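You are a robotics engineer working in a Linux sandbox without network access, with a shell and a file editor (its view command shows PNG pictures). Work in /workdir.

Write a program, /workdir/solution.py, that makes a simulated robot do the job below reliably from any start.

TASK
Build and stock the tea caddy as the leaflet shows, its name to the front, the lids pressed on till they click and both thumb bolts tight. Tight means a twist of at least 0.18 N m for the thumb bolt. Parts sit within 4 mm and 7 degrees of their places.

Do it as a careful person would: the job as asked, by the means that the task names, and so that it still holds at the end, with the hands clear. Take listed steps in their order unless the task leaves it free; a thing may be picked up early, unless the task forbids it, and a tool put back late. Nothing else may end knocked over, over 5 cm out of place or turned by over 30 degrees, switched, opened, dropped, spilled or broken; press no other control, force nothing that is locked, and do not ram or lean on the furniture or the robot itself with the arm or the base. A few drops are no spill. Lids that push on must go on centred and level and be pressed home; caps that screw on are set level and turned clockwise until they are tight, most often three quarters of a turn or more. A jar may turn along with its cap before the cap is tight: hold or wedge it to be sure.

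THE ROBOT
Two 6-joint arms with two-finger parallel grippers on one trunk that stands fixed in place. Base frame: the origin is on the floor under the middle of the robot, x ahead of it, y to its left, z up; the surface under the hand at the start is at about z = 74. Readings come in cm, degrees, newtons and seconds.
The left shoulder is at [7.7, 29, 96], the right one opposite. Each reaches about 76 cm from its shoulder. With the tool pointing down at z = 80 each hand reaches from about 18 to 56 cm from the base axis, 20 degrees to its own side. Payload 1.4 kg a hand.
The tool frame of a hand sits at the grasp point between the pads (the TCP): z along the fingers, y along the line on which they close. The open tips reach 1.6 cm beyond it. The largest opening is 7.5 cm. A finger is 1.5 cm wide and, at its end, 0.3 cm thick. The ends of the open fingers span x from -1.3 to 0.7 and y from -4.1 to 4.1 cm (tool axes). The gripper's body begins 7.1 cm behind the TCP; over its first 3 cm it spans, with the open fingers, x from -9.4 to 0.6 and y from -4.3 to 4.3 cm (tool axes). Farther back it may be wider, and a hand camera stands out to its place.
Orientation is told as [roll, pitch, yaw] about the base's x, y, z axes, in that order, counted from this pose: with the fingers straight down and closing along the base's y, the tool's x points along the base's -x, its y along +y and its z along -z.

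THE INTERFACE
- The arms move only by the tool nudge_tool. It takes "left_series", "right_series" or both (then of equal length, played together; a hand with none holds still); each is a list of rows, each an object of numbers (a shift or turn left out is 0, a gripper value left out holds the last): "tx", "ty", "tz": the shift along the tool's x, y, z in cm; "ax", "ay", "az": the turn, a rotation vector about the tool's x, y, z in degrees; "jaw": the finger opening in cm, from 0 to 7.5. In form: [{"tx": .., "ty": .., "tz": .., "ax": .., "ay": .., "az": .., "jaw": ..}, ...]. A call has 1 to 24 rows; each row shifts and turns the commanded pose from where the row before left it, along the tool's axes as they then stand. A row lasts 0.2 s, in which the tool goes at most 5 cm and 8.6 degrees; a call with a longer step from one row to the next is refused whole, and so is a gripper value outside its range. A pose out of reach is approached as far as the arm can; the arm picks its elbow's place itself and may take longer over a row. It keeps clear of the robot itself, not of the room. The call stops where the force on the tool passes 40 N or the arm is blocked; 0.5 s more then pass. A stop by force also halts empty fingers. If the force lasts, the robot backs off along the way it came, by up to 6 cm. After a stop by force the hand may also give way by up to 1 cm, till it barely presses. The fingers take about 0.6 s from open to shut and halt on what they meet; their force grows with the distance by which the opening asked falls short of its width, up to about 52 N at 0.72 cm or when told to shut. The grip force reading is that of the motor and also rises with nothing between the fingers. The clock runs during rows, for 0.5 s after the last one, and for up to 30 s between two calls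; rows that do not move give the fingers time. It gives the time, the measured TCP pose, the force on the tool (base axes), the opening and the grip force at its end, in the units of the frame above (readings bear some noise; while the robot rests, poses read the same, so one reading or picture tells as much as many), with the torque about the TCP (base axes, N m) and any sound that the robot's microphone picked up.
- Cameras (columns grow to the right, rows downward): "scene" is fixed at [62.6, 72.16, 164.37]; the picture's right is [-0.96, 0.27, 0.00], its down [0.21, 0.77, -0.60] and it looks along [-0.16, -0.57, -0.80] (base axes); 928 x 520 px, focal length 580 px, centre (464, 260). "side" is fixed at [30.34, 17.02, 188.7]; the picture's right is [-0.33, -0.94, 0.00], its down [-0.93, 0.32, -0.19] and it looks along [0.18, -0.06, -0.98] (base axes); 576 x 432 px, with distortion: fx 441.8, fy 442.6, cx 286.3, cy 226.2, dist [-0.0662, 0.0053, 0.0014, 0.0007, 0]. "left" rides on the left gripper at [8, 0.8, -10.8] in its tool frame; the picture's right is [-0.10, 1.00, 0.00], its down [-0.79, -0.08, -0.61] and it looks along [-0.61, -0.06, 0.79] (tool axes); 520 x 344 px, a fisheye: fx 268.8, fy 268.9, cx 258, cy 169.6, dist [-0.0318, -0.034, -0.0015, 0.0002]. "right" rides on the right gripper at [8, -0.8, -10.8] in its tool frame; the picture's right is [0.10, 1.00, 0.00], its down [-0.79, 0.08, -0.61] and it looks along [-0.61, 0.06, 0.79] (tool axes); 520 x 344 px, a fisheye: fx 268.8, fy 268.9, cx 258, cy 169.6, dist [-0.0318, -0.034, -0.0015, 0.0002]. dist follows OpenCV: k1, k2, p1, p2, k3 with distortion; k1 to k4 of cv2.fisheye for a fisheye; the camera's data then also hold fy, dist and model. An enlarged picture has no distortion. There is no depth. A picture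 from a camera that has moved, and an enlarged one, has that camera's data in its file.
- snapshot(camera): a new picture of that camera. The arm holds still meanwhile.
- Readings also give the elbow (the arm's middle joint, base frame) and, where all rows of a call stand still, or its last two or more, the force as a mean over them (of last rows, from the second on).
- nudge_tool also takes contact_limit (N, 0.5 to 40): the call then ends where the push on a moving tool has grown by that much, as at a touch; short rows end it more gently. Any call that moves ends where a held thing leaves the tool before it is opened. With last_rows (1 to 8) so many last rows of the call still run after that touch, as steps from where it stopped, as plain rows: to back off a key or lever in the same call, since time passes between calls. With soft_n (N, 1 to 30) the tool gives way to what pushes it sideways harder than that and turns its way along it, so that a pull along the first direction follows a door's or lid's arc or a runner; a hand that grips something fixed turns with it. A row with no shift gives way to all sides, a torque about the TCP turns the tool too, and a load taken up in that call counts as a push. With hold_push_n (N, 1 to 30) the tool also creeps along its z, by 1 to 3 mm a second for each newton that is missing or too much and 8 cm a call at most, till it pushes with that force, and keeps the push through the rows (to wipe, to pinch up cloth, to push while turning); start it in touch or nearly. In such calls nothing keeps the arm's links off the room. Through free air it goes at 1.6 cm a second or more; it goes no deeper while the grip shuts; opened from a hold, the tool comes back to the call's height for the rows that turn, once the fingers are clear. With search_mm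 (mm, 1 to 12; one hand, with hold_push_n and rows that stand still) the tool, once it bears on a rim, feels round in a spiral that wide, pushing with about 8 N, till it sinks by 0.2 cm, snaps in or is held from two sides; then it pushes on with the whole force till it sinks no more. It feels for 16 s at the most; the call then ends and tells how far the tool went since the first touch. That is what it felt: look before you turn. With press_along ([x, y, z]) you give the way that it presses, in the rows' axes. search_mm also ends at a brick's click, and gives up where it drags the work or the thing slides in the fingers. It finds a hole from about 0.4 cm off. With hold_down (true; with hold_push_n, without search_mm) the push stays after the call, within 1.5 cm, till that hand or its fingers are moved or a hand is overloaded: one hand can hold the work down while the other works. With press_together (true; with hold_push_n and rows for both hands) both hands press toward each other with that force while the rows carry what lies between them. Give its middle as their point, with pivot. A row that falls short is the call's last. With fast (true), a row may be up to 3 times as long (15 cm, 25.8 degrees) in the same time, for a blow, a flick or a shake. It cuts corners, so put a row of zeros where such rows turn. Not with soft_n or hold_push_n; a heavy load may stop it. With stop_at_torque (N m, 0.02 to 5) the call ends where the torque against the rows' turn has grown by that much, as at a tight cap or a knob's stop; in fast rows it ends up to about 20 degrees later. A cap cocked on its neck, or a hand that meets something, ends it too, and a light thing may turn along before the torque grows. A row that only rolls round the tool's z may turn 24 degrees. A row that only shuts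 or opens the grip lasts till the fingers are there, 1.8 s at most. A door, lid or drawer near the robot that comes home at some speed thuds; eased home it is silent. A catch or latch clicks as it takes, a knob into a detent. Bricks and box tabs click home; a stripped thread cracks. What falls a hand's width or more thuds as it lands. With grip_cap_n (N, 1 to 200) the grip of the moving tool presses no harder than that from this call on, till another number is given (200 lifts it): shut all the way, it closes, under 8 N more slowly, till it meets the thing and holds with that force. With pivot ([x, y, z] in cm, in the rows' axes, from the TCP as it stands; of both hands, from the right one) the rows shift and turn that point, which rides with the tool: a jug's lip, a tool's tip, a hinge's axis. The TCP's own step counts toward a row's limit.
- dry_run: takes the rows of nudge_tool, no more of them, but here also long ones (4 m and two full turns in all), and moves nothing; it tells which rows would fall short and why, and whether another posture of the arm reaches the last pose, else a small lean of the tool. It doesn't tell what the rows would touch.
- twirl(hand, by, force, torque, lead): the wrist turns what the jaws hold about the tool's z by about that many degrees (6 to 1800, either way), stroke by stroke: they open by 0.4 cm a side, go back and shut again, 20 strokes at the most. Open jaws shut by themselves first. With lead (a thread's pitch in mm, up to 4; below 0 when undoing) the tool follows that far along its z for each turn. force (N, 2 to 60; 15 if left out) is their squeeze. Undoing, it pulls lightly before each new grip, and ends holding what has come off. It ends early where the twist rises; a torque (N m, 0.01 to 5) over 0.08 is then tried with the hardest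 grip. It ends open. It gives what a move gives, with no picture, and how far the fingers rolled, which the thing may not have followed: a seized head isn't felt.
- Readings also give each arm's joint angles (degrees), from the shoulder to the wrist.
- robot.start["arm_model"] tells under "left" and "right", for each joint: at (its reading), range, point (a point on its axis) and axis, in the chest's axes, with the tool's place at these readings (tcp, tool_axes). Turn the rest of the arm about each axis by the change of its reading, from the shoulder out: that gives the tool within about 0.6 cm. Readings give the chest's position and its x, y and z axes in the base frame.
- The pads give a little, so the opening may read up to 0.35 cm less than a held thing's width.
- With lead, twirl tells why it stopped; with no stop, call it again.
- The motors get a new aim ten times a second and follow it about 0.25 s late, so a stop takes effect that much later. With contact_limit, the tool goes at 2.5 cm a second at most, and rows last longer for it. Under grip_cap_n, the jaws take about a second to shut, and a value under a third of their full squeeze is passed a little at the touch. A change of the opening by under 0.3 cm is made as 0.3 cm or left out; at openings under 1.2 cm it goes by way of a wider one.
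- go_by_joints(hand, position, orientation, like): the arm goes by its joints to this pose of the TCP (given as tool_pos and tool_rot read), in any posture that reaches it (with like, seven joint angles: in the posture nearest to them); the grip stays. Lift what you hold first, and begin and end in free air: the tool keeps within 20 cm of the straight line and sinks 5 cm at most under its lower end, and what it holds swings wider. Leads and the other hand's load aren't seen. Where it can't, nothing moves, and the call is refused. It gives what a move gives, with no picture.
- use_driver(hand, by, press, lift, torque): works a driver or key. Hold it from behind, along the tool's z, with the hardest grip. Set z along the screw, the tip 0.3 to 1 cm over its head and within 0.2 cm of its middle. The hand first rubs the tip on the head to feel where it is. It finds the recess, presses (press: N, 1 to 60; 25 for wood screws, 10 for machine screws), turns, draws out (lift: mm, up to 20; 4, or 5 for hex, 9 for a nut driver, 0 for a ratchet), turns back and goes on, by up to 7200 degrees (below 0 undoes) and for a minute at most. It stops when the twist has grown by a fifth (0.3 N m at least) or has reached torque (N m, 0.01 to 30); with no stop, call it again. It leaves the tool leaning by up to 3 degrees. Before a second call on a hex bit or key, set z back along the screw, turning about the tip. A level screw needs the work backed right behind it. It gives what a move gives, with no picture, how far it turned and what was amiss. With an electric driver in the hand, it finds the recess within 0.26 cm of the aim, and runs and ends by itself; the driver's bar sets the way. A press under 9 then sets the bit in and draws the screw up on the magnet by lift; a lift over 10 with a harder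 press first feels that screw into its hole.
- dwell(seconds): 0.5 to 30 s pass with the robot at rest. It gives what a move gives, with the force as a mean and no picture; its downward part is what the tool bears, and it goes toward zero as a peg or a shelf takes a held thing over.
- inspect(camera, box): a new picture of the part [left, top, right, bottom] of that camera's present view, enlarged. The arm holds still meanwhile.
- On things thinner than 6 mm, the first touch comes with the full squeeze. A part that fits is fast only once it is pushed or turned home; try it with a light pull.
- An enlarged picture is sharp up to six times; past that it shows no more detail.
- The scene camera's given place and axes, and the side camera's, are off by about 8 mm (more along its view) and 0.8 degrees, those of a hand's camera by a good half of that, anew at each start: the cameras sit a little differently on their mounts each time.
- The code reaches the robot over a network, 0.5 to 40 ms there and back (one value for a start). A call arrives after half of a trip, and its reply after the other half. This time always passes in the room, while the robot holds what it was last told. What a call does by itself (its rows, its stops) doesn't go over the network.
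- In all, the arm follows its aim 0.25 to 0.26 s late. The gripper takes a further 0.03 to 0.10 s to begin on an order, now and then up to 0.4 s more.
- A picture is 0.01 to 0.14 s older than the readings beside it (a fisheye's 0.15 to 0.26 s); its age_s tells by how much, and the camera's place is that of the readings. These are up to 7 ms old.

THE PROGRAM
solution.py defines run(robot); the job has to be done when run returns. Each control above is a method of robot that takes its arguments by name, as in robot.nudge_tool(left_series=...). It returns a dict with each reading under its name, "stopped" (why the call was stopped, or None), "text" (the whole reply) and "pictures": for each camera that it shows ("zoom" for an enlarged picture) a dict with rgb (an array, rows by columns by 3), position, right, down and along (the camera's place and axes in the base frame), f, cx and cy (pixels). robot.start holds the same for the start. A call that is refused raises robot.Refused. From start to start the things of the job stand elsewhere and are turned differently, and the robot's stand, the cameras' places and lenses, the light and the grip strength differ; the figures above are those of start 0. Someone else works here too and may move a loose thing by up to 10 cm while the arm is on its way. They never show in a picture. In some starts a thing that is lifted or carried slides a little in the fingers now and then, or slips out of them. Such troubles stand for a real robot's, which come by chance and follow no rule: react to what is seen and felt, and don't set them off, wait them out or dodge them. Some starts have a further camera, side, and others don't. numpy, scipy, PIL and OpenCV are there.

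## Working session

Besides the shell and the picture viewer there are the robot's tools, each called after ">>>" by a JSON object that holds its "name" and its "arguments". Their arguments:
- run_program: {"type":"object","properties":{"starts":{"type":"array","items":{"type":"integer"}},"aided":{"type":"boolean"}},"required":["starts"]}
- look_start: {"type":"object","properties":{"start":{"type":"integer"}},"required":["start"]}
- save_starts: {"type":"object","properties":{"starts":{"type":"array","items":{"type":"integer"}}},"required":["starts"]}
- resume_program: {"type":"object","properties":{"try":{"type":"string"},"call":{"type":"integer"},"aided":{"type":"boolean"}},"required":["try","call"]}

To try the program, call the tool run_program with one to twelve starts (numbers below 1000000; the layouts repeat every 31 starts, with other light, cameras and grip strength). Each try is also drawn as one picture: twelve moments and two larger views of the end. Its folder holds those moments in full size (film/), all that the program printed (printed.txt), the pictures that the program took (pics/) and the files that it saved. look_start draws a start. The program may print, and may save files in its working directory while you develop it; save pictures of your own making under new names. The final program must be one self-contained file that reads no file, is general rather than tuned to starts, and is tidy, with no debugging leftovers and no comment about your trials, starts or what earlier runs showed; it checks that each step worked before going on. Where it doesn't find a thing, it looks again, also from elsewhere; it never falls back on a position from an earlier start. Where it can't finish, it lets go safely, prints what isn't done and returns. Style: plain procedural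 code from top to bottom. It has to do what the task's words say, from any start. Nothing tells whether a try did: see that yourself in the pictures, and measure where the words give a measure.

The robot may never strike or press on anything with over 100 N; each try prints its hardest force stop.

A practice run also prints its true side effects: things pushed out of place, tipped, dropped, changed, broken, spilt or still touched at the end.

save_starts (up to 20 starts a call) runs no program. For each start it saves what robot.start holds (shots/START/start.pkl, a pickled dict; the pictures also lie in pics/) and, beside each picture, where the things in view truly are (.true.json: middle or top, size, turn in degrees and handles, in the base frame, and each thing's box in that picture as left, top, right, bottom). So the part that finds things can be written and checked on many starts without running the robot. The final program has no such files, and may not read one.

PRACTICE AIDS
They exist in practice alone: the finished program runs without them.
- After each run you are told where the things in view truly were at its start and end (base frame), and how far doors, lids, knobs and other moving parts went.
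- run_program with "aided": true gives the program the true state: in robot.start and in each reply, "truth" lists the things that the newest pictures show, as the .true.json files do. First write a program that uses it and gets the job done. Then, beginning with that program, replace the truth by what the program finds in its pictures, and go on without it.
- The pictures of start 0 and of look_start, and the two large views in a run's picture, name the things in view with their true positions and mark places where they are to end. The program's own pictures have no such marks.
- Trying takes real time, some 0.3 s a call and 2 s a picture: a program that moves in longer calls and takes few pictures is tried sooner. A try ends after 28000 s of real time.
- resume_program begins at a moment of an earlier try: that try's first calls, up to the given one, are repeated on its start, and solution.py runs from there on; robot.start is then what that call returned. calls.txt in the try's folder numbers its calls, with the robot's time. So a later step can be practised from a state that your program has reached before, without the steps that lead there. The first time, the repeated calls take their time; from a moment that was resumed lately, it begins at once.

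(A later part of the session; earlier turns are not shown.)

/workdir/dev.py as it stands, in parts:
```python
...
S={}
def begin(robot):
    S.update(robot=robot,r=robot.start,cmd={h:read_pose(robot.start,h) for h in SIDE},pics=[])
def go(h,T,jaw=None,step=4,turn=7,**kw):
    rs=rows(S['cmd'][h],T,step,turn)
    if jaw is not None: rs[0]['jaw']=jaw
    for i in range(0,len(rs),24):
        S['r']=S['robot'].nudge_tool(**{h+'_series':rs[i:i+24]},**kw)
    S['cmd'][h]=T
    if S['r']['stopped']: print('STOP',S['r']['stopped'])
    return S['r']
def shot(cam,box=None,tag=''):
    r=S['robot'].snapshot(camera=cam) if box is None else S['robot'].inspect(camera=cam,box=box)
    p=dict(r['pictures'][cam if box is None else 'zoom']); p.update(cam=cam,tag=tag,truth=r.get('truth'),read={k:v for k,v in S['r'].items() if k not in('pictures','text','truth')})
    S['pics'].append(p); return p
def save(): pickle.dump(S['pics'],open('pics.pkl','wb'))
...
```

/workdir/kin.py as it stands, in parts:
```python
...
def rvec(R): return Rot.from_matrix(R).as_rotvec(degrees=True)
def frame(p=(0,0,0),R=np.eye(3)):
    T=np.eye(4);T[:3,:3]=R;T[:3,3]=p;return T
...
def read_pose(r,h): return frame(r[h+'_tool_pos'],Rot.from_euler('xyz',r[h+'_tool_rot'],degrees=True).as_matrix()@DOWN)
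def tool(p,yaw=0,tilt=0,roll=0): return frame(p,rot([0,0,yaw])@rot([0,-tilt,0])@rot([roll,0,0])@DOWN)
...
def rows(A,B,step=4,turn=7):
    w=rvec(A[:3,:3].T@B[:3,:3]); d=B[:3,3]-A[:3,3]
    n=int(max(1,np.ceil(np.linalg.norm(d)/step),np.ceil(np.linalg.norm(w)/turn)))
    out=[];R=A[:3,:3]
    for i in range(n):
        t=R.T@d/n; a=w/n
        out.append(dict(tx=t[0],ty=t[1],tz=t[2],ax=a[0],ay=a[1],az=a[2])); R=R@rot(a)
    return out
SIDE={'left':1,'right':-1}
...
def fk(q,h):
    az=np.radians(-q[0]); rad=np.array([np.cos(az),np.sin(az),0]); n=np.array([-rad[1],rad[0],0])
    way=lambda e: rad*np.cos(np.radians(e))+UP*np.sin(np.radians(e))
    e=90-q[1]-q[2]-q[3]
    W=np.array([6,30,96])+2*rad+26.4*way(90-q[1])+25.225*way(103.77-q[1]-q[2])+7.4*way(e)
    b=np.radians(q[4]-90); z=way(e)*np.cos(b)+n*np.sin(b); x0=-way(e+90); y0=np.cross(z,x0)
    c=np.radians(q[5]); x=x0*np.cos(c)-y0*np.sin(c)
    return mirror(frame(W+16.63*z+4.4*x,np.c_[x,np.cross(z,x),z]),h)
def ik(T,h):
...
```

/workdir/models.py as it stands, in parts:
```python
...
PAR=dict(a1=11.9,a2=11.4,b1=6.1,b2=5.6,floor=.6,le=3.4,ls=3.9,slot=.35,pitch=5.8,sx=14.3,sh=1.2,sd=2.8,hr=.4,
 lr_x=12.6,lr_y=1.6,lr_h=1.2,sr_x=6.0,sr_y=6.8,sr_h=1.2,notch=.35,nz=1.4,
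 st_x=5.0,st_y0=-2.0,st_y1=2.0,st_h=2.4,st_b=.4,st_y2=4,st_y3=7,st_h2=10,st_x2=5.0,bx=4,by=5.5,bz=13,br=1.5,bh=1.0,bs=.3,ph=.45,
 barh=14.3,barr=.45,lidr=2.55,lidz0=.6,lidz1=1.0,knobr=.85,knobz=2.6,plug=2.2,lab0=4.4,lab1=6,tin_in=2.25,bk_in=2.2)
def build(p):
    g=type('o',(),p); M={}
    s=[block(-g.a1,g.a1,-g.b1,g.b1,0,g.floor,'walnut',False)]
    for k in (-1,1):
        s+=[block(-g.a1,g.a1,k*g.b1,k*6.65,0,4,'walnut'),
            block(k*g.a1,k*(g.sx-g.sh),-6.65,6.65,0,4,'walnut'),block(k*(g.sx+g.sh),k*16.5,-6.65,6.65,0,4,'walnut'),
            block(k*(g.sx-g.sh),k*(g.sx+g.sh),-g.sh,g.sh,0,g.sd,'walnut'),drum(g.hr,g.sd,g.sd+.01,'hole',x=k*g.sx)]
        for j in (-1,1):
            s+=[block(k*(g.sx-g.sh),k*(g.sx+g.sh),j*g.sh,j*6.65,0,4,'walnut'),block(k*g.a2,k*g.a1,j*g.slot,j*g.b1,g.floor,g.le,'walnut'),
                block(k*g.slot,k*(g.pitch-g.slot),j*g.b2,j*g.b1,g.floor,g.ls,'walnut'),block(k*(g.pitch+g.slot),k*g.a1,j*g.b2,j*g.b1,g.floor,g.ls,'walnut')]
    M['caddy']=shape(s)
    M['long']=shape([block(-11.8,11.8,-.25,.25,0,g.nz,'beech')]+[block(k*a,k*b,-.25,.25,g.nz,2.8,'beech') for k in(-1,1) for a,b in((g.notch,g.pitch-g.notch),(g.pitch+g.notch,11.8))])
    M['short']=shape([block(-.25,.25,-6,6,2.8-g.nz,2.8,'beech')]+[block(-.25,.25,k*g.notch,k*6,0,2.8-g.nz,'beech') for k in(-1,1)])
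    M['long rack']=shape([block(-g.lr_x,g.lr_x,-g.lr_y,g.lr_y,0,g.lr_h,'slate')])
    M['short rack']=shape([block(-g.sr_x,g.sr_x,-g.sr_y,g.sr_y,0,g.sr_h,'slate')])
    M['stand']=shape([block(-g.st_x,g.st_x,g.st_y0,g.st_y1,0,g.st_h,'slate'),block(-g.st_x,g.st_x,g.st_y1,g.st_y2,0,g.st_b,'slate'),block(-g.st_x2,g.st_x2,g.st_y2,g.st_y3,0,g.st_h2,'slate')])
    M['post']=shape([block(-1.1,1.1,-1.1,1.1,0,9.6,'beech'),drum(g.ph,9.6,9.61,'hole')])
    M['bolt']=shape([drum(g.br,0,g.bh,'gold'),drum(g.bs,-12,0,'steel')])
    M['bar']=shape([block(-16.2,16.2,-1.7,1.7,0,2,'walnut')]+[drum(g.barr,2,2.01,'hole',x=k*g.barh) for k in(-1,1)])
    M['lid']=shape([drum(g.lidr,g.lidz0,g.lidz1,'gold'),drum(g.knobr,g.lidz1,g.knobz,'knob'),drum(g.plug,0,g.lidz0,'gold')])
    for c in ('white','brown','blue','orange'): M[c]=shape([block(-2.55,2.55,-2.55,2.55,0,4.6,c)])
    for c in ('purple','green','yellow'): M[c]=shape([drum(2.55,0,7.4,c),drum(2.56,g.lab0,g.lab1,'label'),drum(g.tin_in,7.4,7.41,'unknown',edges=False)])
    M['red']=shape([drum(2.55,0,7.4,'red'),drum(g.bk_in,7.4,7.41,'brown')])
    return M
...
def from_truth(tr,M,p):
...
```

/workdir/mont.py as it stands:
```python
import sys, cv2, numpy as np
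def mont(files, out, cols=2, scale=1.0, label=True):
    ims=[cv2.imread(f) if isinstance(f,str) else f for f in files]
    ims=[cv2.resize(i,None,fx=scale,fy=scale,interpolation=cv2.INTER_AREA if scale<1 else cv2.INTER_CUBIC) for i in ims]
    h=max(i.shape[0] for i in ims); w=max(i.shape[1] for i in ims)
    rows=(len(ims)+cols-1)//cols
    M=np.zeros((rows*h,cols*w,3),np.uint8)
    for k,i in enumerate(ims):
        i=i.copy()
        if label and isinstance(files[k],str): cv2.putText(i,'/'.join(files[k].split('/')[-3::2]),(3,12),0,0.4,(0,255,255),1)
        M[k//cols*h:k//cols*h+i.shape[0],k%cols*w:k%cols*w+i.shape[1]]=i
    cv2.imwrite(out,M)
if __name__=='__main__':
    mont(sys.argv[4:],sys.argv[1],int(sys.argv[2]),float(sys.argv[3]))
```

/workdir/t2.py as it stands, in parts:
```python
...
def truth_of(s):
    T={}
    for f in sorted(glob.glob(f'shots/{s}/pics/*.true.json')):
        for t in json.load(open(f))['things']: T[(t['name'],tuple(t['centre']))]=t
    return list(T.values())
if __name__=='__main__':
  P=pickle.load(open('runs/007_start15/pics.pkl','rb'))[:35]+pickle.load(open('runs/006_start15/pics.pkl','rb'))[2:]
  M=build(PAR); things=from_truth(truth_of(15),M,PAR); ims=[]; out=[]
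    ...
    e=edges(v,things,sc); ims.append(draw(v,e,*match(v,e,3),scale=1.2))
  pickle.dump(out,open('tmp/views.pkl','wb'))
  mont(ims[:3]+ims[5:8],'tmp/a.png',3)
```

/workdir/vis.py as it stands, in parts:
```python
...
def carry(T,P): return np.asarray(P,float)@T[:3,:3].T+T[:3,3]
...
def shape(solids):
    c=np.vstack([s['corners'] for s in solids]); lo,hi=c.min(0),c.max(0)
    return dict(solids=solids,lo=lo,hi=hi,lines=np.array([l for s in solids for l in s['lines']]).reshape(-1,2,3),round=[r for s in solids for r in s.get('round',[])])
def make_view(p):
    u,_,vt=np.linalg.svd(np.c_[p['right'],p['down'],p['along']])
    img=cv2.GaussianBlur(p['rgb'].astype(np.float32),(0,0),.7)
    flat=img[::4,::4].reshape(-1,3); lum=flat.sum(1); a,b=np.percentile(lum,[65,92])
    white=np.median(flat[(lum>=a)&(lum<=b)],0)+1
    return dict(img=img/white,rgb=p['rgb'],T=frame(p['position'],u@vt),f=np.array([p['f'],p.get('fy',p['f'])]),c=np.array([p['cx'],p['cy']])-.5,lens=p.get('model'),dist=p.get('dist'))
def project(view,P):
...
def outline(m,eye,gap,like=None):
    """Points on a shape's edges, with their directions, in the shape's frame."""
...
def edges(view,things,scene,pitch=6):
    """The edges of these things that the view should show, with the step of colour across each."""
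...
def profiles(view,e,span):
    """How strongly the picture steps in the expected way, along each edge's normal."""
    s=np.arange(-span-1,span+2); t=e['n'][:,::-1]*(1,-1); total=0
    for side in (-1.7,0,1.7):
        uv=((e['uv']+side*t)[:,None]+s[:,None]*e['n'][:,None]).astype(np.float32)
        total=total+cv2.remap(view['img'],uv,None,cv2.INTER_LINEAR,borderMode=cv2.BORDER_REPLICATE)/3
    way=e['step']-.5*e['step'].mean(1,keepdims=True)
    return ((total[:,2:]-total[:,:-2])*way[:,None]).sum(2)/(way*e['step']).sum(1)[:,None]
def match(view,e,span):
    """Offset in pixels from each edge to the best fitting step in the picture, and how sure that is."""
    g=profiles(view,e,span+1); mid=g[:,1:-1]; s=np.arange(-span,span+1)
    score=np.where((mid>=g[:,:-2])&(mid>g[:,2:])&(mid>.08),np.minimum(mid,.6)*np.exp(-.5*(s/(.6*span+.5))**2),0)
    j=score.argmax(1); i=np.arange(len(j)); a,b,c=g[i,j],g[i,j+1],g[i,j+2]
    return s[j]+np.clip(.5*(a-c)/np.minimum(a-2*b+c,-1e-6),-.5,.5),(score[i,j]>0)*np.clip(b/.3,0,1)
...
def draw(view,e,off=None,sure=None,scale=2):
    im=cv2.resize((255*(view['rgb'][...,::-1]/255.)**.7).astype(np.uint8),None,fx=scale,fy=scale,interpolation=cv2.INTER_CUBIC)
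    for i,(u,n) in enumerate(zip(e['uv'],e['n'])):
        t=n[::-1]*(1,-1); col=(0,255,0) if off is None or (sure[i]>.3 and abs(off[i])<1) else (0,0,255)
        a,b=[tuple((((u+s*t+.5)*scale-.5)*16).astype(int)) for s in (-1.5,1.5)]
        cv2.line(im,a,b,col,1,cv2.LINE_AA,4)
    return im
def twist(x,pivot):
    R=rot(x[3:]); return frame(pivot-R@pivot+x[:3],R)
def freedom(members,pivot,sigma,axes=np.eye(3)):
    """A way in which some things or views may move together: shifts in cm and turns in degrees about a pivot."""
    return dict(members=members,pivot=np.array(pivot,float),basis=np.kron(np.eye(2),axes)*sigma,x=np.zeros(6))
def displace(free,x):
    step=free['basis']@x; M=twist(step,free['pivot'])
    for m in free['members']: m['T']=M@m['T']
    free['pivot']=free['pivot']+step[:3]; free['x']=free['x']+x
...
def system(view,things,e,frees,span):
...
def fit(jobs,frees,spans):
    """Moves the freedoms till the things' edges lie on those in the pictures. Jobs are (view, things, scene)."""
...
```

View /workdir/tmp/a.png

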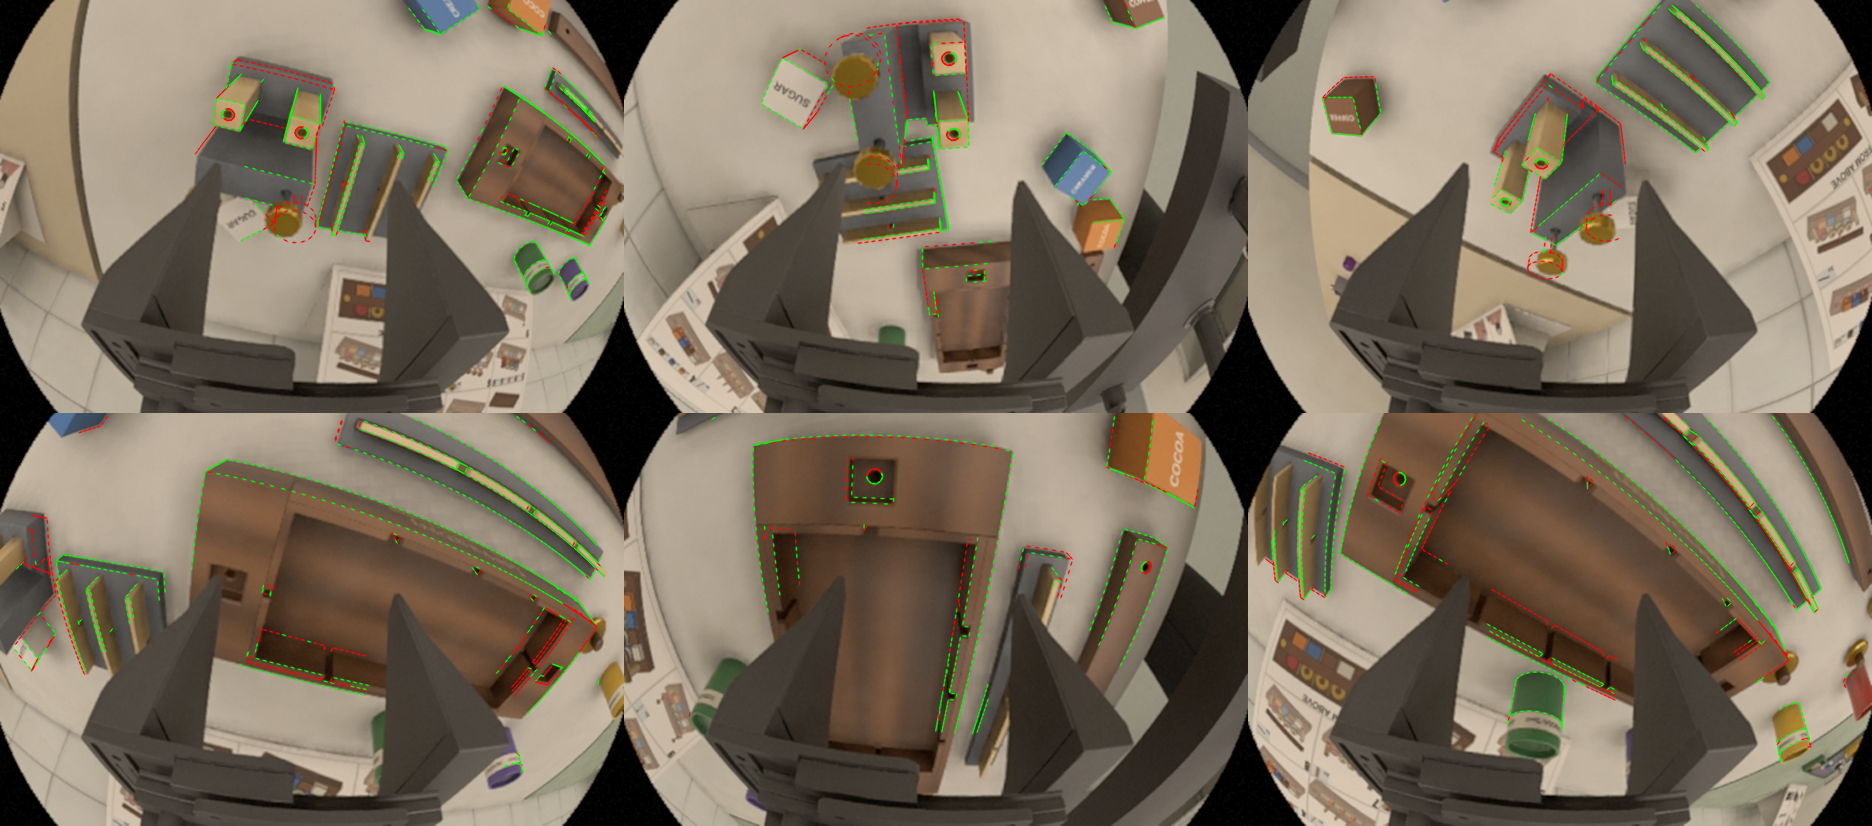

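```bash
cd /workdir; cat > bundle.py <<'E'
from models import *
import models
def bundle(jobs,frees,things,par,names,spans,build=build,sig=.5):
    for span in spans:
        M=build(par)
        for t in things: t['shape']=M[t['kind']]
        MP={n:build({**par,n:par[n]+.01}) for n in names}
        nf=6*len(frees); H=np.eye(nf+len(names)); b=np.r_[-np.concatenate([f['x'] for f in frees]),np.zeros(len(names))]; H[nf:,nf:]/=sig**2
        tot=[]
        for view,ths,scene in jobs:
            e=edges(view,ths,scene)
            if len(e['uv'])<5: continue
            sp=span if view['lens'] else int(span*1.8)
            e['off'],e['sure']=match(view,e,sp)
            J,r,w,noise,g=system(view,ths,e,frees,sp); Jp=np.zeros((len(r),len(names)))
            for k,t in enumerate(ths):
                m=np.flatnonzero(e['who']==k)
                if not len(m): continue
                o=carry(inv(t['T']),view['T'][:3,3])
                for j,n in enumerate(names):
                    s=MP[n][t['kind']]
                    if np.array_equal(s['lines'],t['shape']['lines']) and s['round']==t['shape']['round']: continue
                    p=outline(s,o,e['gap'][m[0]],t['shape'])[0][e['idx'][m]]
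                    Jp[m,j]=(((p-e['local'][m])@t['T'][:3,:3].T)*g[m]).sum(1)*100
            J=np.c_[J,Jp]; H+=J.T@(J*w[:,None]); b+=J.T@(w*r); tot.append(np.median(np.abs(r[e['sure']>.3])))
        x=np.linalg.solve(H,b)
        for i,f in enumerate(frees): displace(f,x[6*i:6*i+6])
        for j,n in enumerate(names): par[n]+=x[nf+j]
        print(span,np.mean(tot).round(3),end='; ')
    sd=np.sqrt(np.diag(np.linalg.inv(H)))[nf:]
    print('\n',', '.join(f'{n}={par[n]:.2f}({s:.2f})' for n,s in zip(names,sd)))
E
cat > t3.py <<'E'
from t2 import *
from bundle import bundle
V=pickle.load(open('tmp/views.pkl','rb'))
par=dict(PAR); par.update(st_x=4.6,st_x2=4.6,bx=3.3,by=5.4,bz=12.6,br=1.3,st_y0=-1.8,st_y1=1.8)
M=build(par); things=from_truth(truth_of(15),M,par)
# lids
for i,uv in((30,None),):
    pass
def back(v,uv,z):
    d=v['T'][:3,:3]@np.r_[(np.array(uv)-v['c'])/v['f'],1]; return v['T'][:3,3]+d*(z-v['T'][2,3])/d[2]
x=back(V[31][0],[262/.9,115/.9],75); things.append(dict(kind='lid',T=frame([*x[:2],74]),shape=M['lid']))
x=back(V[29][0],[62/.9,187/.9],75); things.append(dict(kind='lid',T=frame([*x[:2],74]),shape=M['lid']))
frees=[];jobs=[]
for v,h,p in V:
    for k in [k for k in v if not isinstance(k,str)]: del v[k]
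    if v['lens']: frees.append(freedom([v,h],h['T'][:3,3],[1,1,1,3,3,3]))
    else: frees[-1]['members'].append(v)
    jobs.append((v,things,things+[h]))
for t in things:
    s={'caddy':[0]*6,'bolt':[.5,.5,.5,2,2,0],'lid':[.5,.5,0,0,0,0],'long':[.1,.1,0,1,0,.5],'short':[.1,.1,0,0,1,.5],'post':[.1,.1,0,1,1,1]}.get(t['kind'],[.1,.1,0,0,0,.5])
    frees.append(freedom([t],t['T'][:3,3],s,t['T'][:3,:3]))
names=[n for n in par if n not in('bx','by','bz')]
bundle(jobs,frees,things,par,names,[8,8,6,6,5,4,4,3,3,3,2,2,2,2])
ST=[t for t in things if t['kind']=='stand'][0]['T']
for t in things: print(t['kind'],t['T'][:3,3],rvec(t['T'][:3,:3]), carry(inv(ST),t['T'][:3,3]) if t['kind'] in('bolt','post') else '')
pickle.dump((V,things,par),open('tmp/views2.pkl','wb'))
ims=[]
for i in (1,3,11,15,19,23,25,33):
    v,h,p=V[i]; e=edges(v,things,things+[h],10); ims.append(draw(v,e,*match(v,e,4),scale=.95))
mont(ims,'tmp/a.png',4)
E
time python3 t3.py
```

```text
8 0.978; 8 0.518; 6 0.413; 6 0.38; 5 0.37; 4 0.36; 4 0.351; 3 0.34; 3 0.329; 3 0.324; 2 0.31; 2 0.304; 2 0.299; 2 0.297; 
 a1=11.89(0.03), a2=11.37(0.01), b1=6.07(0.02), b2=5.57(0.01), floor=1.18(0.01), le=4.01(0.02), ls=3.98(0.01), slot=0.33(0.01), pitch=5.79(0.01), sx=14.24(0.01), sh=1.14(0.01), sd=2.65(0.02), hr=0.32(0.01), lr_x=12.51(0.01), lr_y=1.63(0.00), lr_h=1.03(0.02), sr_x=6.01(0.01), sr_y=6.81(0.01), sr_h=1.03(0.02), notch=0.30(0.01), nz=1.50(0.05), st_x=4.80(0.01), st_y0=-2.48(0.09), st_y1=2.03(0.10), st_h=2.98(0.03), st_b=0.98(0.04), st_y2=4.04(0.09), st_y3=7.02(0.10), st_h2=10.01(0.02), st_x2=4.77(0.01), br=1.31(0.01), bh=0.87(0.03), bs=0.27(0.03), ph=0.34(0.01), barh=14.22(0.01), barr=0.36(0.01), lidr=2.56(0.00), lidz0=0.87(0.02), lidz1=0.88(0.02), knobr=0.90(0.01), knobz=2.38(0.02), plug=2.29(0.02), lab0=4.52(0.01),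 lab1=6.17(0.01), tin_in=2.25(0.50), bk_in=2.19(0.01)
caddy [42.3 -0.5 74. ] [  0.   0. -90.] 
long [31.13  1.82 74.4 ] [ -0.46   0.46 -89.62] 
short [ 52.34 -21.99  74.4 ] [  0.18   0.19 -85.31] 
short [ 52.7  -26.22  74.4 ] [  0.03   0.03 -85.2 ] 
short [ 53.04 -30.4   74.4 ] [  0.29   0.31 -85.22] 
white [ 58.59 -40.78  74.  ] [  0.     0.   -41.07] 
brown [ 25.03 -49.52  74.  ] [  -0.     -0.   -151.99] 
blue [ 30.45 -29.04  74.  ] [  -0.     -0.   -122.88] 
orange [ 25.33 -20.1   74.  ] [ -0.    -0.   -91.14] 
purple [57.57 21.08 74.  ] [  0.   0. 131.] 
green [56.82  4.18 74.  ] [  0.   0. -86.] 
yellow [41.75 37.03 74.  ] [  0.   0. -89.] 
red [27.95 41.7  74.  ] [  0.   0. 118.] 
post [ 44.81 -37.34  74.4 ] [  0.01  -0.05 -89.52] [-2.82  0.01  0.4 ]
post [ 44.81 -42.87  74.4 ] [  0.34   0.22 -89.67] [2.72 0.   0.4 ]
bar [23.27  2.73 74.  ] [  0.     0.   -89.15] 
long rack [31.18  1.82 74.  ] [  0.     0.   -89.58] 
short rack [ 52.72 -26.21  74.  ] [  0.     0.   -85.29] 
stand [ 44.8  -40.16  74.  ] [  0.     0.   -89.92] 
bolt [ 50.15 -37.08  87.21] [  0.03  -0.97 -89.98] [-3.07  5.35 13.21]
bolt [ 50.31 -43.11  87.18] [  0.44  -0.19 -90.  ] [ 2.96  5.5  13.18]
lid [37.81 22.05 74.  ] [0. 0. 0.] 
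lid [27.04 33.24 74.  ] [0. 0. 0.] 
real	0m26.754s
user	0m51.051s
sys	0m0.751s
```

View /workdir/tmp/a.png

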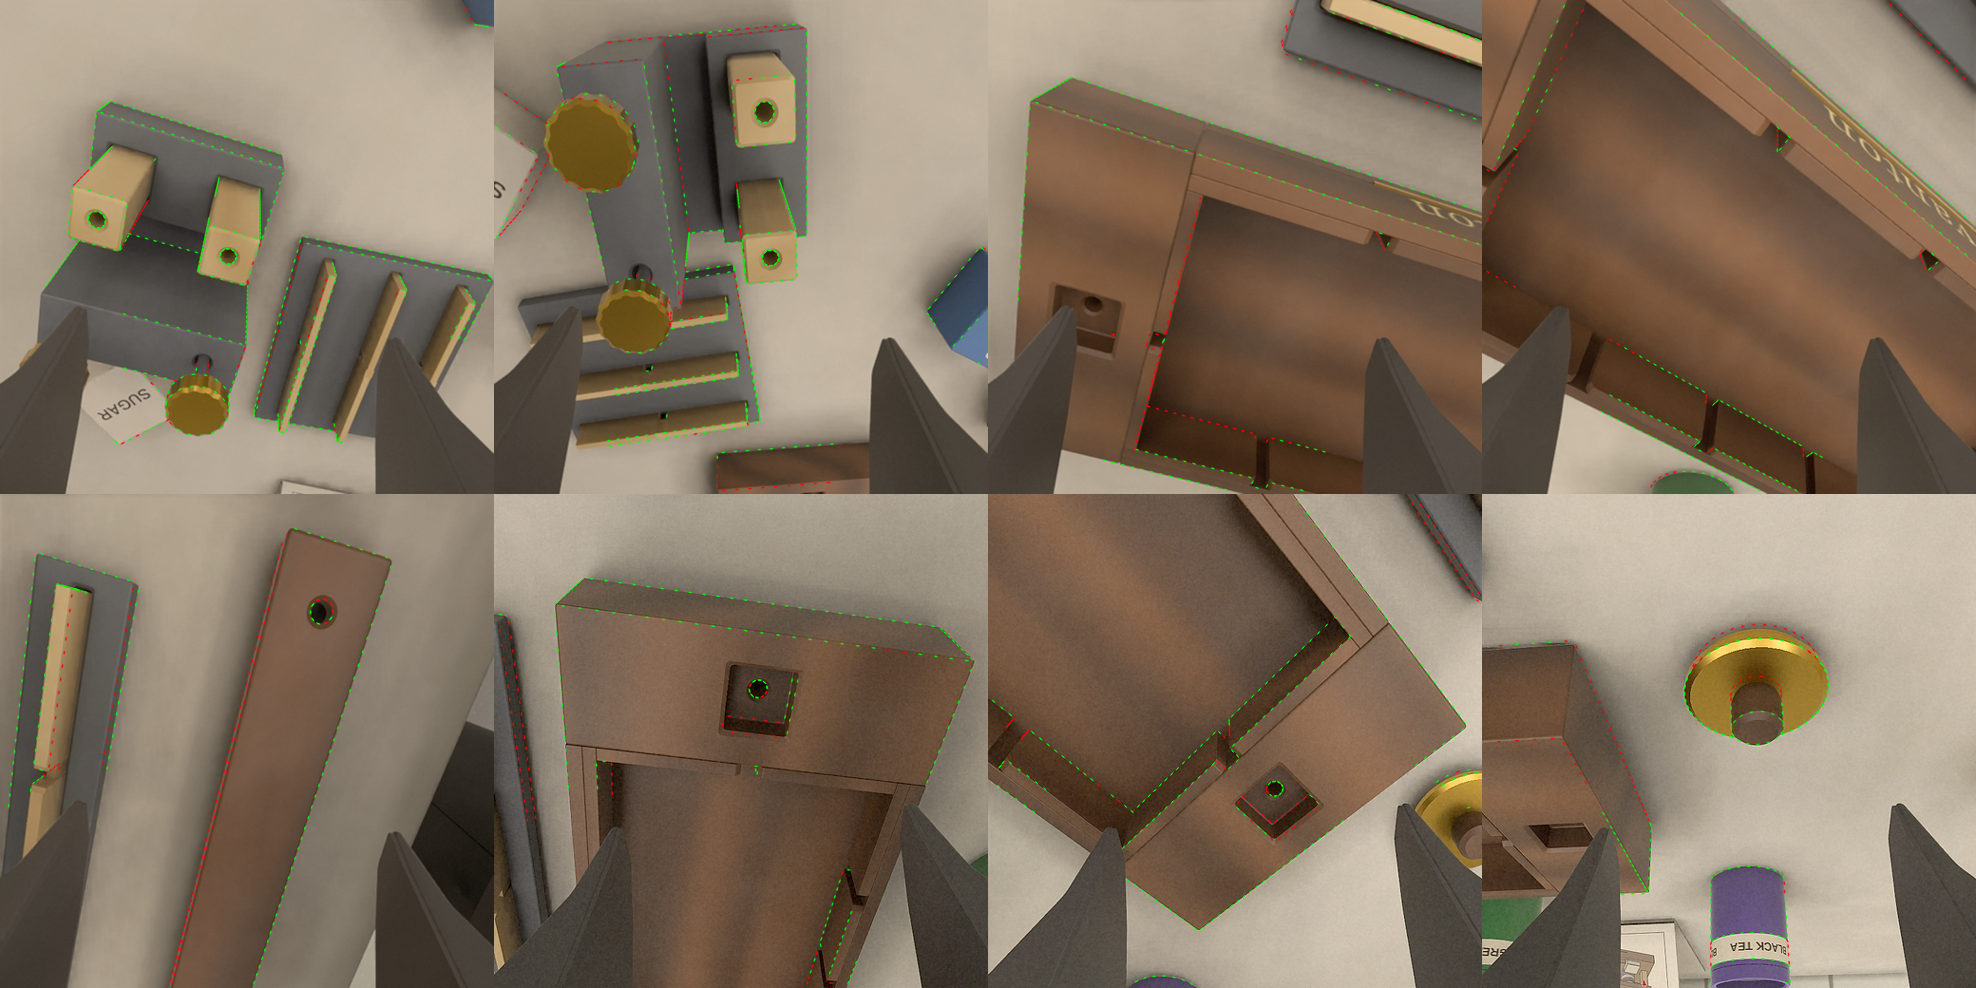

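```bash
cd /workdir; cat > t4.py <<'E'
from t2 import *
from bundle import bundle
import copy
V0,things0,par=pickle.load(open('tmp/views2.pkl','rb'))
par.update(a1=11.85,a2=11.35,b1=6.05,b2=5.55,floor=1.2,le=4,ls=4,slot=.32,pitch=5.8,sx=14.2,sh=1.14,sd=2.6,lr_x=12.45,lr_y=1.6,lr_h=1,sr_x=6,sr_y=6.8,sr_h=1,notch=.3,nz=1.4,st_x=4.75,st_x2=4.75,st_y0=-2.5,st_y1=2,st_h=3,st_b=1,st_y2=4,st_y3=7,st_h2=10,barh=14.2,lidr=2.55,lidz0=.6,lidz1=.9)
M=build(par); tr=from_truth(truth_of(15),M,par)
for gam,cam in ((1,'left'),(2.2,'left'),(1,'right'),(2.2,'right')):
    V=copy.deepcopy([x for x in V0 if x[2]['cam']==cam and x[0]['lens']]); things=copy.deepcopy(things0); frees=[];jobs=[]
    for t in things: t['shape']=M[t['kind']]
    for v,h,p in V:
        if gam!=1:
            w=np.median(p['rgb'][100:200,100:400]/v['img'][100:200,100:400],(0,1))
            v['img']=cv2.GaussianBlur(((p['rgb']/w)**gam).astype('float32'),(0,0),.7)
        frees.append(freedom([v,h],h['T'][:3,3],[1,1,1,3,3,3])); jobs.append((v,things,things+[h]))
    for t in things:
        s={'caddy':[0]*6,'bolt':[.5,.5,.5,2,2,0]}.get(t['kind'],[.5,.5,0,0,0,1])
        frees.append(freedom([t],t['T'][:3,3],s,t['T'][:3,:3]))
    r=fit(jobs,frees,[3,3,2,2])
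    A=np.array([t['T'][:2,3] for t in tr[:16]]); B=np.array([t['T'][:2,3] for t in things[:16]]); ok=np.array([f['cov'][0,0]<.1**2 for f in frees[len(V):len(V)+16]])
    A=A[ok]-A[ok].mean(0); B=B[ok]-B[ok].mean(0); s=(A*B).sum()/(A*A).sum()
    res=np.concatenate([np.c_[e['off2']*np.sign(e['step'].sum(1)),e['weight']*e['good'],np.abs(e['step'].mean(1))] for _,_,e in r]); hi=res[:,2]>.4
    print(gam,cam,'scale',s,'rms',np.std(B-s*A),'bias to bright',np.average(res[hi,0],weights=res[hi,1]),'rms px',np.sqrt(np.average(res[:,0]**2,weights=res[:,1])))
E
OMP_NUM_THREADS=1 python3 t4.py
```

```text
1 left scale 1.0054422597220898 rms 0.11179507414457693 bias to bright -0.06705925591295406 rms px 0.3933871216900847
2.2 left scale 1.0038568233396006 rms 0.09195863967967903 bias to bright -0.028338255617475556 rms px 0.4065603970667164
1 right scale 1.006274794937167 rms 0.04421154219635214 bias to bright -0.05521358276383338 rms px 0.3858795490207166
2.2 right scale 1.0026171277770275 rms 0.032399916821098634 bias to bright 0.033874889065529934 rms px 0.4059875404959533
```

```bash
cd /workdir; python3 - <<'E'
import re
s=open('vis.py').read()
s=s.replace("""    img=cv2.GaussianBlur(p['rgb'].astype(np.float32),(0,0),.7)
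    flat=img[::4,::4].reshape(-1,3); lum=flat.sum(1); a,b=np.percentile(lum,[65,92])
    white=np.median(flat[(lum>=a)&(lum<=b)],0)+1
    return dict(img=img/white,rgb""","""    flat=p['rgb'][::4,::4].reshape(-1,3).astype(np.float32); lum=flat.sum(1); a,b=np.percentile(lum,[65,92])
    white=np.median(flat[(lum>=a)&(lum<=b)],0)+1
    light=cv2.GaussianBlur((p['rgb']/white).astype(np.float32)**2,(0,0),.7)
    return dict(light=light,img=np.sqrt(light),rgb""")
s=s.replace("cv2.remap(view['img'],uv,None,cv2.INTER_LINEAR,borderMode=cv2.BORDER_REPLICATE)/3","cv2.remap(view['light'],uv,None,cv2.INTER_LINEAR,borderMode=cv2.BORDER_REPLICATE)/3\n    total=total/(2*np.sqrt(total).mean(1,keepdims=True)+.02)")
s=s.replace("    total=total/(2*np.sqrt(total).mean(1,keepdims=True)+.02)","XX").replace("\nXX","\n    total=total/(2*np.sqrt(total).mean(1,keepdims=True)+.02)")
open('vis.py','w').write(s)
s=open('models.py').read()
s=s.replace("def build(p):","""PAR.update(a1=11.85,a2=11.35,b1=6.05,b2=5.55,floor=1.2,le=4,ls=4,slot=.32,pitch=5.8,sx=14.2,sh=1.14,sd=2.6,hr=.33,lr_x=12.45,lr_y=1.6,lr_h=1,sr_x=6,sr_y=6.8,sr_h=1,notch=.3,nz=1.4,st_x=4.75,st_x2=4.75,st_y0=-2.5,st_y1=2,st_h=3,st_b=1,st_y2=4,st_y3=7,st_h2=10,barh=14.2,lidr=2.55,lidz0=.6,lidz1=.9,bx=3,by=5.5,bz=13.2,br=1.3,bh=.9,bs=.27,ph=.34,barr=.35,knobr=.9,knobz=2.4,lab0=4.5,lab1=6.15)
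def build(p):""")
open('models.py','w').write(s)
E
cat > t5.py <<'E'
from t2 import *
from scipy.optimize import least_squares
V,things,par=pickle.load(open('tmp/views2.pkl','rb'))
M=build(PAR); tr=from_truth(truth_of(15),M,PAR)
for t,u in zip(things,tr): t['T'][:2,3]=u['T'][:2,3] if t['kind']!='bolt' else t['T'][:2,3]
for t in things: t['shape']=M[t['kind']]
D={'left':[],'right':[]}
for v0,h,p in V:
    if not v0['lens']: continue
    v=make_view(p); v['T']=v0['T']; fit([(v,things,things+[h])],[freedom([v,h],h['T'][:3,3],[1,1,1,3,3,3])],[4,3,2])
    D[p['cam']].append((read_pose(p['read'],p['cam']),h['T'].copy()))
pickle.dump(D,open('tmp/D.pkl','wb'))
E
cat > t6.py <<'E'
from t2 import *
from scipy.optimize import least_squares
D=pickle.load(open('tmp/D.pkl','rb'))
def lever(q):
    c=lambda e:np.cos(np.radians(e)); e=90-q[1]-q[2]-q[3]; b=np.radians(q[4]-90)
    t5=(.5+.5*np.cos(b))*c(e)*.25; t4=c(103.77-q[1]-q[2])*.6+t5; t2=c(90-q[1])+t4
    return np.array([0,t2,t4,t5*4,-np.sin(b)*np.sin(np.radians(e))*-1,0])
def model(x,T,h):
    q=ik(T,h); return twist(x[18:24],np.array([6,30*SIDE[h],96]))@fk(q+x[:6]+x[6:12]*lever(q),h)@twist(x[12:18],np.zeros(3))
def diff(A,B): return np.r_[B[:3,3]-A[:3,3],rvec(B[:3,:3]@A[:3,:3].T)]
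for name,sig in (('off+mount',[3]*6+[1e-3]*6+[.4]*3+[.4]*3+[1e-3]*6),('+sag',[3]*6+[1]*6+[.4]*3+[.4]*3+[1e-3]*6),('+base',[3]*6+[1]*6+[.4]*3+[.4]*3+[1]*6),('+mount free',[3]*6+[1]*6+[1]*3+[4]*3+[1]*6),('nojoint',[1e-3]*6+[1]*6+[1]*3+[4]*3+[1]*6)):
  for h in D:
    f=lambda x:np.r_[np.concatenate([diff(model(x,A,h),B)/[.1,.1,.1,.3,.3,.3] for A,B in D[h]]),x/sig]
    x=least_squares(f,np.zeros(24)).x; r=np.array([diff(model(x,A,h),B) for A,B in D[h]])
    print(name,h,r.std(0),'\n   ',x[:6],x[6:12],x[12:18],x[18:])
E
export OMP_NUM_THREADS=1; python3 t5.py; python3 t6.py
```

```text
off+mount left [0.12 0.11 0.07 0.23 0.12 0.18] 
    [-0.75  0.59 -0.03  0.04 -1.6   1.17] [-0.  0.  0.  0. -0. -0.] [ 0.36 -0.61 -0.31 -0.19 -0.27  0.03] [ 0.  0. -0.  0. -0.  0.]
off+mount right [0.14 0.45 0.16 0.45 0.27 0.17] 
    [ 0.36  2.09 -2.28  2.5   2.32 -2.04] [ 0. -0. -0.  0. -0.  0.] [-0.38  0.04  0.66  0.85  0.49 -0.04] [ 0.  0.  0. -0. -0.  0.]
+sag left [0.1  0.1  0.06 0.23 0.16 0.18] 
    [-0.74  0.17 -0.67  0.21 -1.57  1.19] [ 0.    0.22  1.    0.44 -0.26 -0.  ] [ 0.35 -0.62 -0.17 -0.17 -0.24  0.03] [ 0.  0. -0.  0. -0.  0.]
+sag right [0.15 0.42 0.11 0.44 0.31 0.18] 
    [ 0.39  3.92 -1.14  2.68  2.36 -1.99] [ 0.   -1.39 -2.66  1.25 -2.3  -0.  ] [-0.32  0.06  0.65  0.73  0.43 -0.04] [ 0.  0.  0. -0. -0.  0.]
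+base left [0.06 0.09 0.06 0.18 0.14 0.18] 
    [-0.27  0.56  0.26 -0.09 -1.78  1.63] [-0.    0.07  0.13  0.17 -0.35 -0.  ] [ 0.4  -0.64 -0.16 -0.22 -0.14  0.02] [ 0.23  0.31  0.04  0.07 -0.51  0.03]
+base right [0.07 0.08 0.06 0.16 0.14 0.16] 
    [ 0.55  1.04  0.14  2.42  1.9  -1.76] [-0.    0.17 -0.21  1.21 -0.03 -0.  ] [-0.3   0.2   0.91  0.82  0.29 -0.05] [ 1.12  0.19 -0.17  0.17 -1.27  0.06]
+mount free left [0.06 0.09 0.06 0.18 0.14 0.18] 
    [-0.28  0.59  0.26 -0.07 -1.79  0.89] [-0.    0.07  0.1   0.13 -0.36  0.  ] [ 0.4  -0.71 -0.19 -0.24 -0.15 -0.71] [ 0.23  0.32  0.01  0.07 -0.51  0.03]
+mount free right [0.06 0.08 0.06 0.14 0.15 0.16] 
    [ 0.56  1.08  0.    2.41  1.86 -0.6 ] [-0.    0.16 -0.04  1.42  0.14 -0.  ] [-0.29  0.11  1.13  0.88  0.29 -1.2 ] [ 1.11  0.18  0.06  0.16 -1.27  0.06]
nojoint left [0.09 0.11 0.13 0.29 0.5  0.22] 
    [ 0. -0. -0. -0. -0.  0.] [-0.    0.71  0.62  1.01  0.21 -0.  ] [ 0.41 -0.83 -0.06  0.51 -0.35 -2.06] [ 0.36  0.3   0.25 -0.78 -0.17 -0.22]
nojoint right [0.07 0.12 0.17 0.31 0.66 0.21] 
    [-0.  0.  0.  0.  0. -0.] [ 0.    1.2   3.38 -0.36 -1.07  0.  ] [-0.33  0.01  1.02  1.61  0.6  -2.8 ] [ 0.99  0.5   0.88 -0.72 -1.66 -0.37]
```

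```bash
cd /workdir; python3 - <<E
import pickle,cv2
from mont import mont
P=pickle.load(open('runs/007_start15/pics.pkl','rb'))
ims=[]
for i in (34,35,37,45,47,43):
    p=P[i]; im=(255*(p['rgb'][...,::-1]/255.)**.55).astype('uint8').copy()
    s=620/im.shape[1] if i<40 else 480/im.shape[0]; im=cv2.resize(im,None,fx=s,fy=s); cv2.putText(im,f"{i} {p['tag']} {p['read']['left_opening']}",(3,14),0,.5,(0,255,255),1); ims.append(im)
mont(ims,'tmp/a.png',3)
E
```

```text
(no output)
```

View /workdir/tmp/a.png

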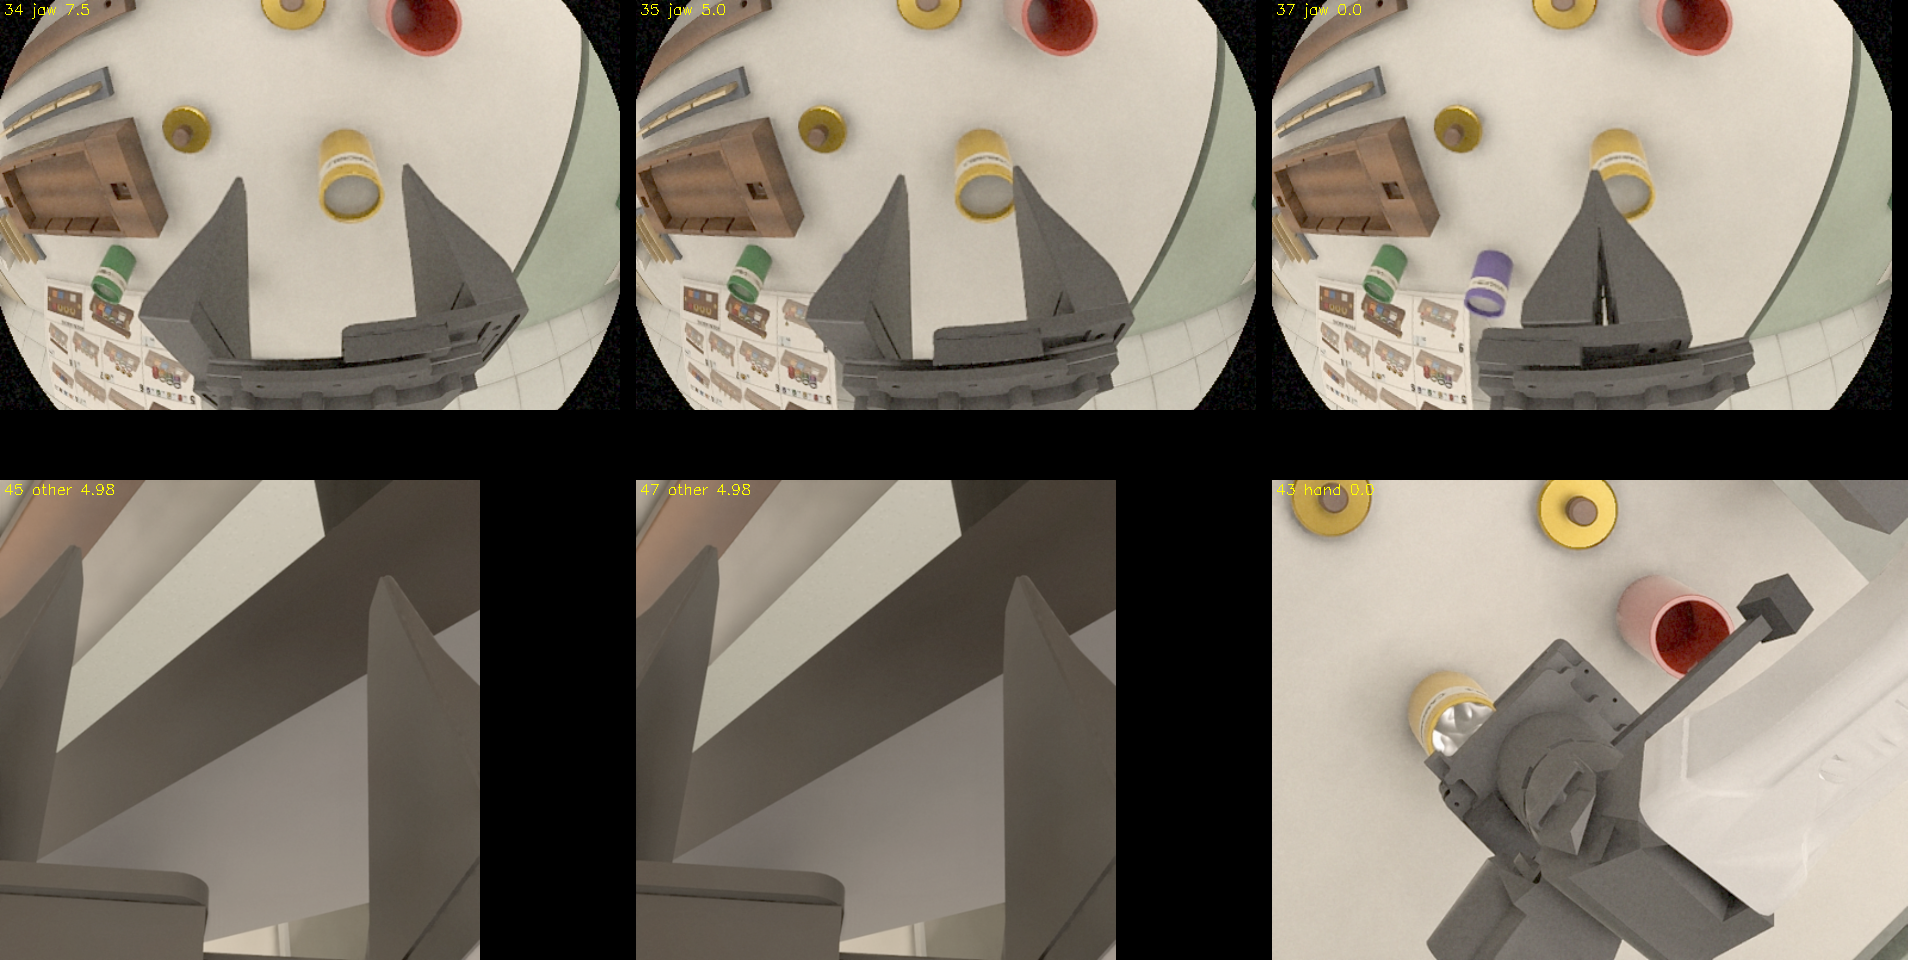

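```bash
cd /workdir; python3 - <<E
import pickle
from kin import *
P=pickle.load(open('runs/007_start15/pics.pkl','rb'))
for i in (20,22,44,46): print({k:v for k,v in P[i]['read'].items() if 'right' in k and ('tool' in k or 'joint' in k)})
print(ik(tool([35,-20,92],80,20),'right'),ik(tool([35,-5,92],80,30),'right'))
E
tail -14 runs/007_start15/calls.txt
```

```text
{'right_tool_pos': [21.77, -7.33, 82.7], 'right_tool_rot': [-1.0, 6.6, 86.0], 'right_joint angles': [61.2, 24.2, 0.0, 113.4, 48.1, 93.7, -24.7]}
{'right_tool_pos': [32.31, -34.95, 103.68], 'right_tool_rot': [-6.2, 0.4, 12.4], 'right_joint angles': [-4.2, 7.8, 0.0, 83.5, 87.3, 96.1, -16.6]}
{'right_tool_pos': [20.61, -0.9, 86.9], 'right_tool_rot': [3.0, -17.3, 120.9], 'right_joint angles': [61.5, 15.3, 0.0, 111.9, 46.4, 73.6, -58.9]}
{'right_tool_pos': [20.59, -0.83, 86.91], 'right_tool_rot': [2.9, -17.4, 120.9], 'right_joint angles': [61.5, 15.3, 0.0, 111.9, 46.4, 73.6, -58.9]}
[ 16.42690449   4.86023864 112.362243    53.57626883  72.16481038
 -62.12628924] [ 36.08298707  12.38414379 105.96852491  39.06532106  69.70780563
 -39.82439904]
87 77.6 s inspect
88 77.7 s inspect
89 77.7 s inspect
90 77.7 s inspect
91 78.8 s nudge_tool
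92 82.5 s nudge_tool
93 83.4 s nudge_tool
94 84.9 s dwell
95 85.0 s snapshot
96 85.0 s inspect
97 88.1 s nudge_tool
98 89.6 s dwell
99 89.6 s snapshot
100 89.6 s inspect
```

```bash
cd /workdir; cat > solution.py <<'E'
import sys; sys.path.insert(0,'/workdir')
from dev import *
def brief(r): return [l for l in r['text'].split('\n') if not l.startswith(('left_','right_','chest','time'))]
def run(robot):
    begin(robot); rng=np.random.default_rng(0); log=[]
    for PL,PR in ((tool([45,18,92],-10,10),tool([40,-22,96],0,0)),(tool([57,25,90],0,35),tool([52,-12,92],0,30))):
        go('left',PL); go('right',PR); base={'left':ik(PL,'left'),'right':ik(PR,'right')}; c={h:base[h].copy() for h in SIDE}
        for k in range(45):
            ser={}
            for h in SIDE:
                s=rng.choice([.15,.4,1.0])*np.array([.6,1.3,1.5,1,1,1]); c[h]=c[h]+s*rng.normal(size=6)-.12*(c[h]-base[h])
                T=fk(c[h],h); ser[h+'_series']=rows(S['cmd'][h],T,5,8.5); S['cmd'][h]=T
            n=max(len(v) for v in ser.values()); ser={k:v+[{}]*(n-len(v)) for k,v in ser.items()}
            r=S['r']=robot.nudge_tool(**ser)
            log.append({h:(c[h].copy(),ik(read_pose(r,h),h),r[h+'_ft_force']) for h in SIDE})
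            if k%5==4:
                r=robot.dwell(seconds=.5); log.append({h:(c[h].copy(),ik(read_pose(r,h),h),r[h+'_ft_force']) for h in SIDE})
    pickle.dump(log,open('log.pkl','wb'))
    # look at the left hand from the right
    go('left',tool([38,22,88],0),jaw=5); go('right',tool([38,-20,96],0,0)); r=go('right',tool([37,-2,96],85,35)); print(r['right_tool_pos'],brief(r))
    S['r']=robot.dwell(seconds=.5); shot('right',None,'other'); shot('right',[170,20,350,200],'other'); shot('left')
    go('left',tool([38,22,88],80)); S['r']=robot.dwell(seconds=.5); shot('right',None,'other'); shot('right',[170,20,350,200],'other'); shot('left')
    save()
    go('right',tool([38,-20,96],0,0))
    # fall short
    for T in (tool([28.7,-5.5,85.8],90,-10),tool([23.6,-11.7,86],60,0),tool([38,-20,96],0,0),tool([62,-20,96],0,0),tool([38,-20,96],0,0)):
        print('dry',robot.dry_run(right_series=rows(S['cmd']['right'],T))['text'])
        r=go('right',T); print(T[:3,3],r['right_tool_pos'],r['right_tool_rot'],brief(r))
    # touch the table
    go('left',tool([35,58,90],30),jaw=0); r=go('left',tool([35,58,78],30)); print(r['left_tool_pos'],r['left_ft_force'])
    for i in range(9):
        r=robot.nudge_tool(left_series=[dict(tz=.5)]); print(77.5-.5*i,r['left_tool_pos'],r['left_tool_rot'],r['left_ft_force'],r['stopped'])
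    r=robot.nudge_tool(left_series=[dict(tz=-2.25)]*2); print(r['left_tool_pos'],r['left_ft_force'])
    r=robot.nudge_tool(left_series=[dict(tz=.5)]*10,contact_limit=6); print(r['left_tool_pos'],r['left_ft_force'],r['stopped'],brief(r))
    r=robot.nudge_tool(left_series=[dict(tz=-2)]*2); print(r['left_tool_pos'],r['left_ft_force'])
    r=robot.nudge_tool(left_series=[dict(tz=2)]*1); print(r['left_tool_pos'],r['left_ft_force'])
    r=robot.nudge_tool(left_series=[{}]*3,hold_push_n=10); print(r['time'],r['left_tool_pos'],r['left_ft_force'],r['stopped'],brief(r))
    r=robot.nudge_tool(left_series=[{}]*8,hold_push_n=10); print(r['time'],r['left_tool_pos'],r['left_ft_force'],r['stopped'],brief(r))
    r=robot.nudge_tool(left_series=[dict(tz=-2)]*2); print(r['left_tool_pos'],r['left_ft_force'],list(r))
E
```

```text
(no output)
```

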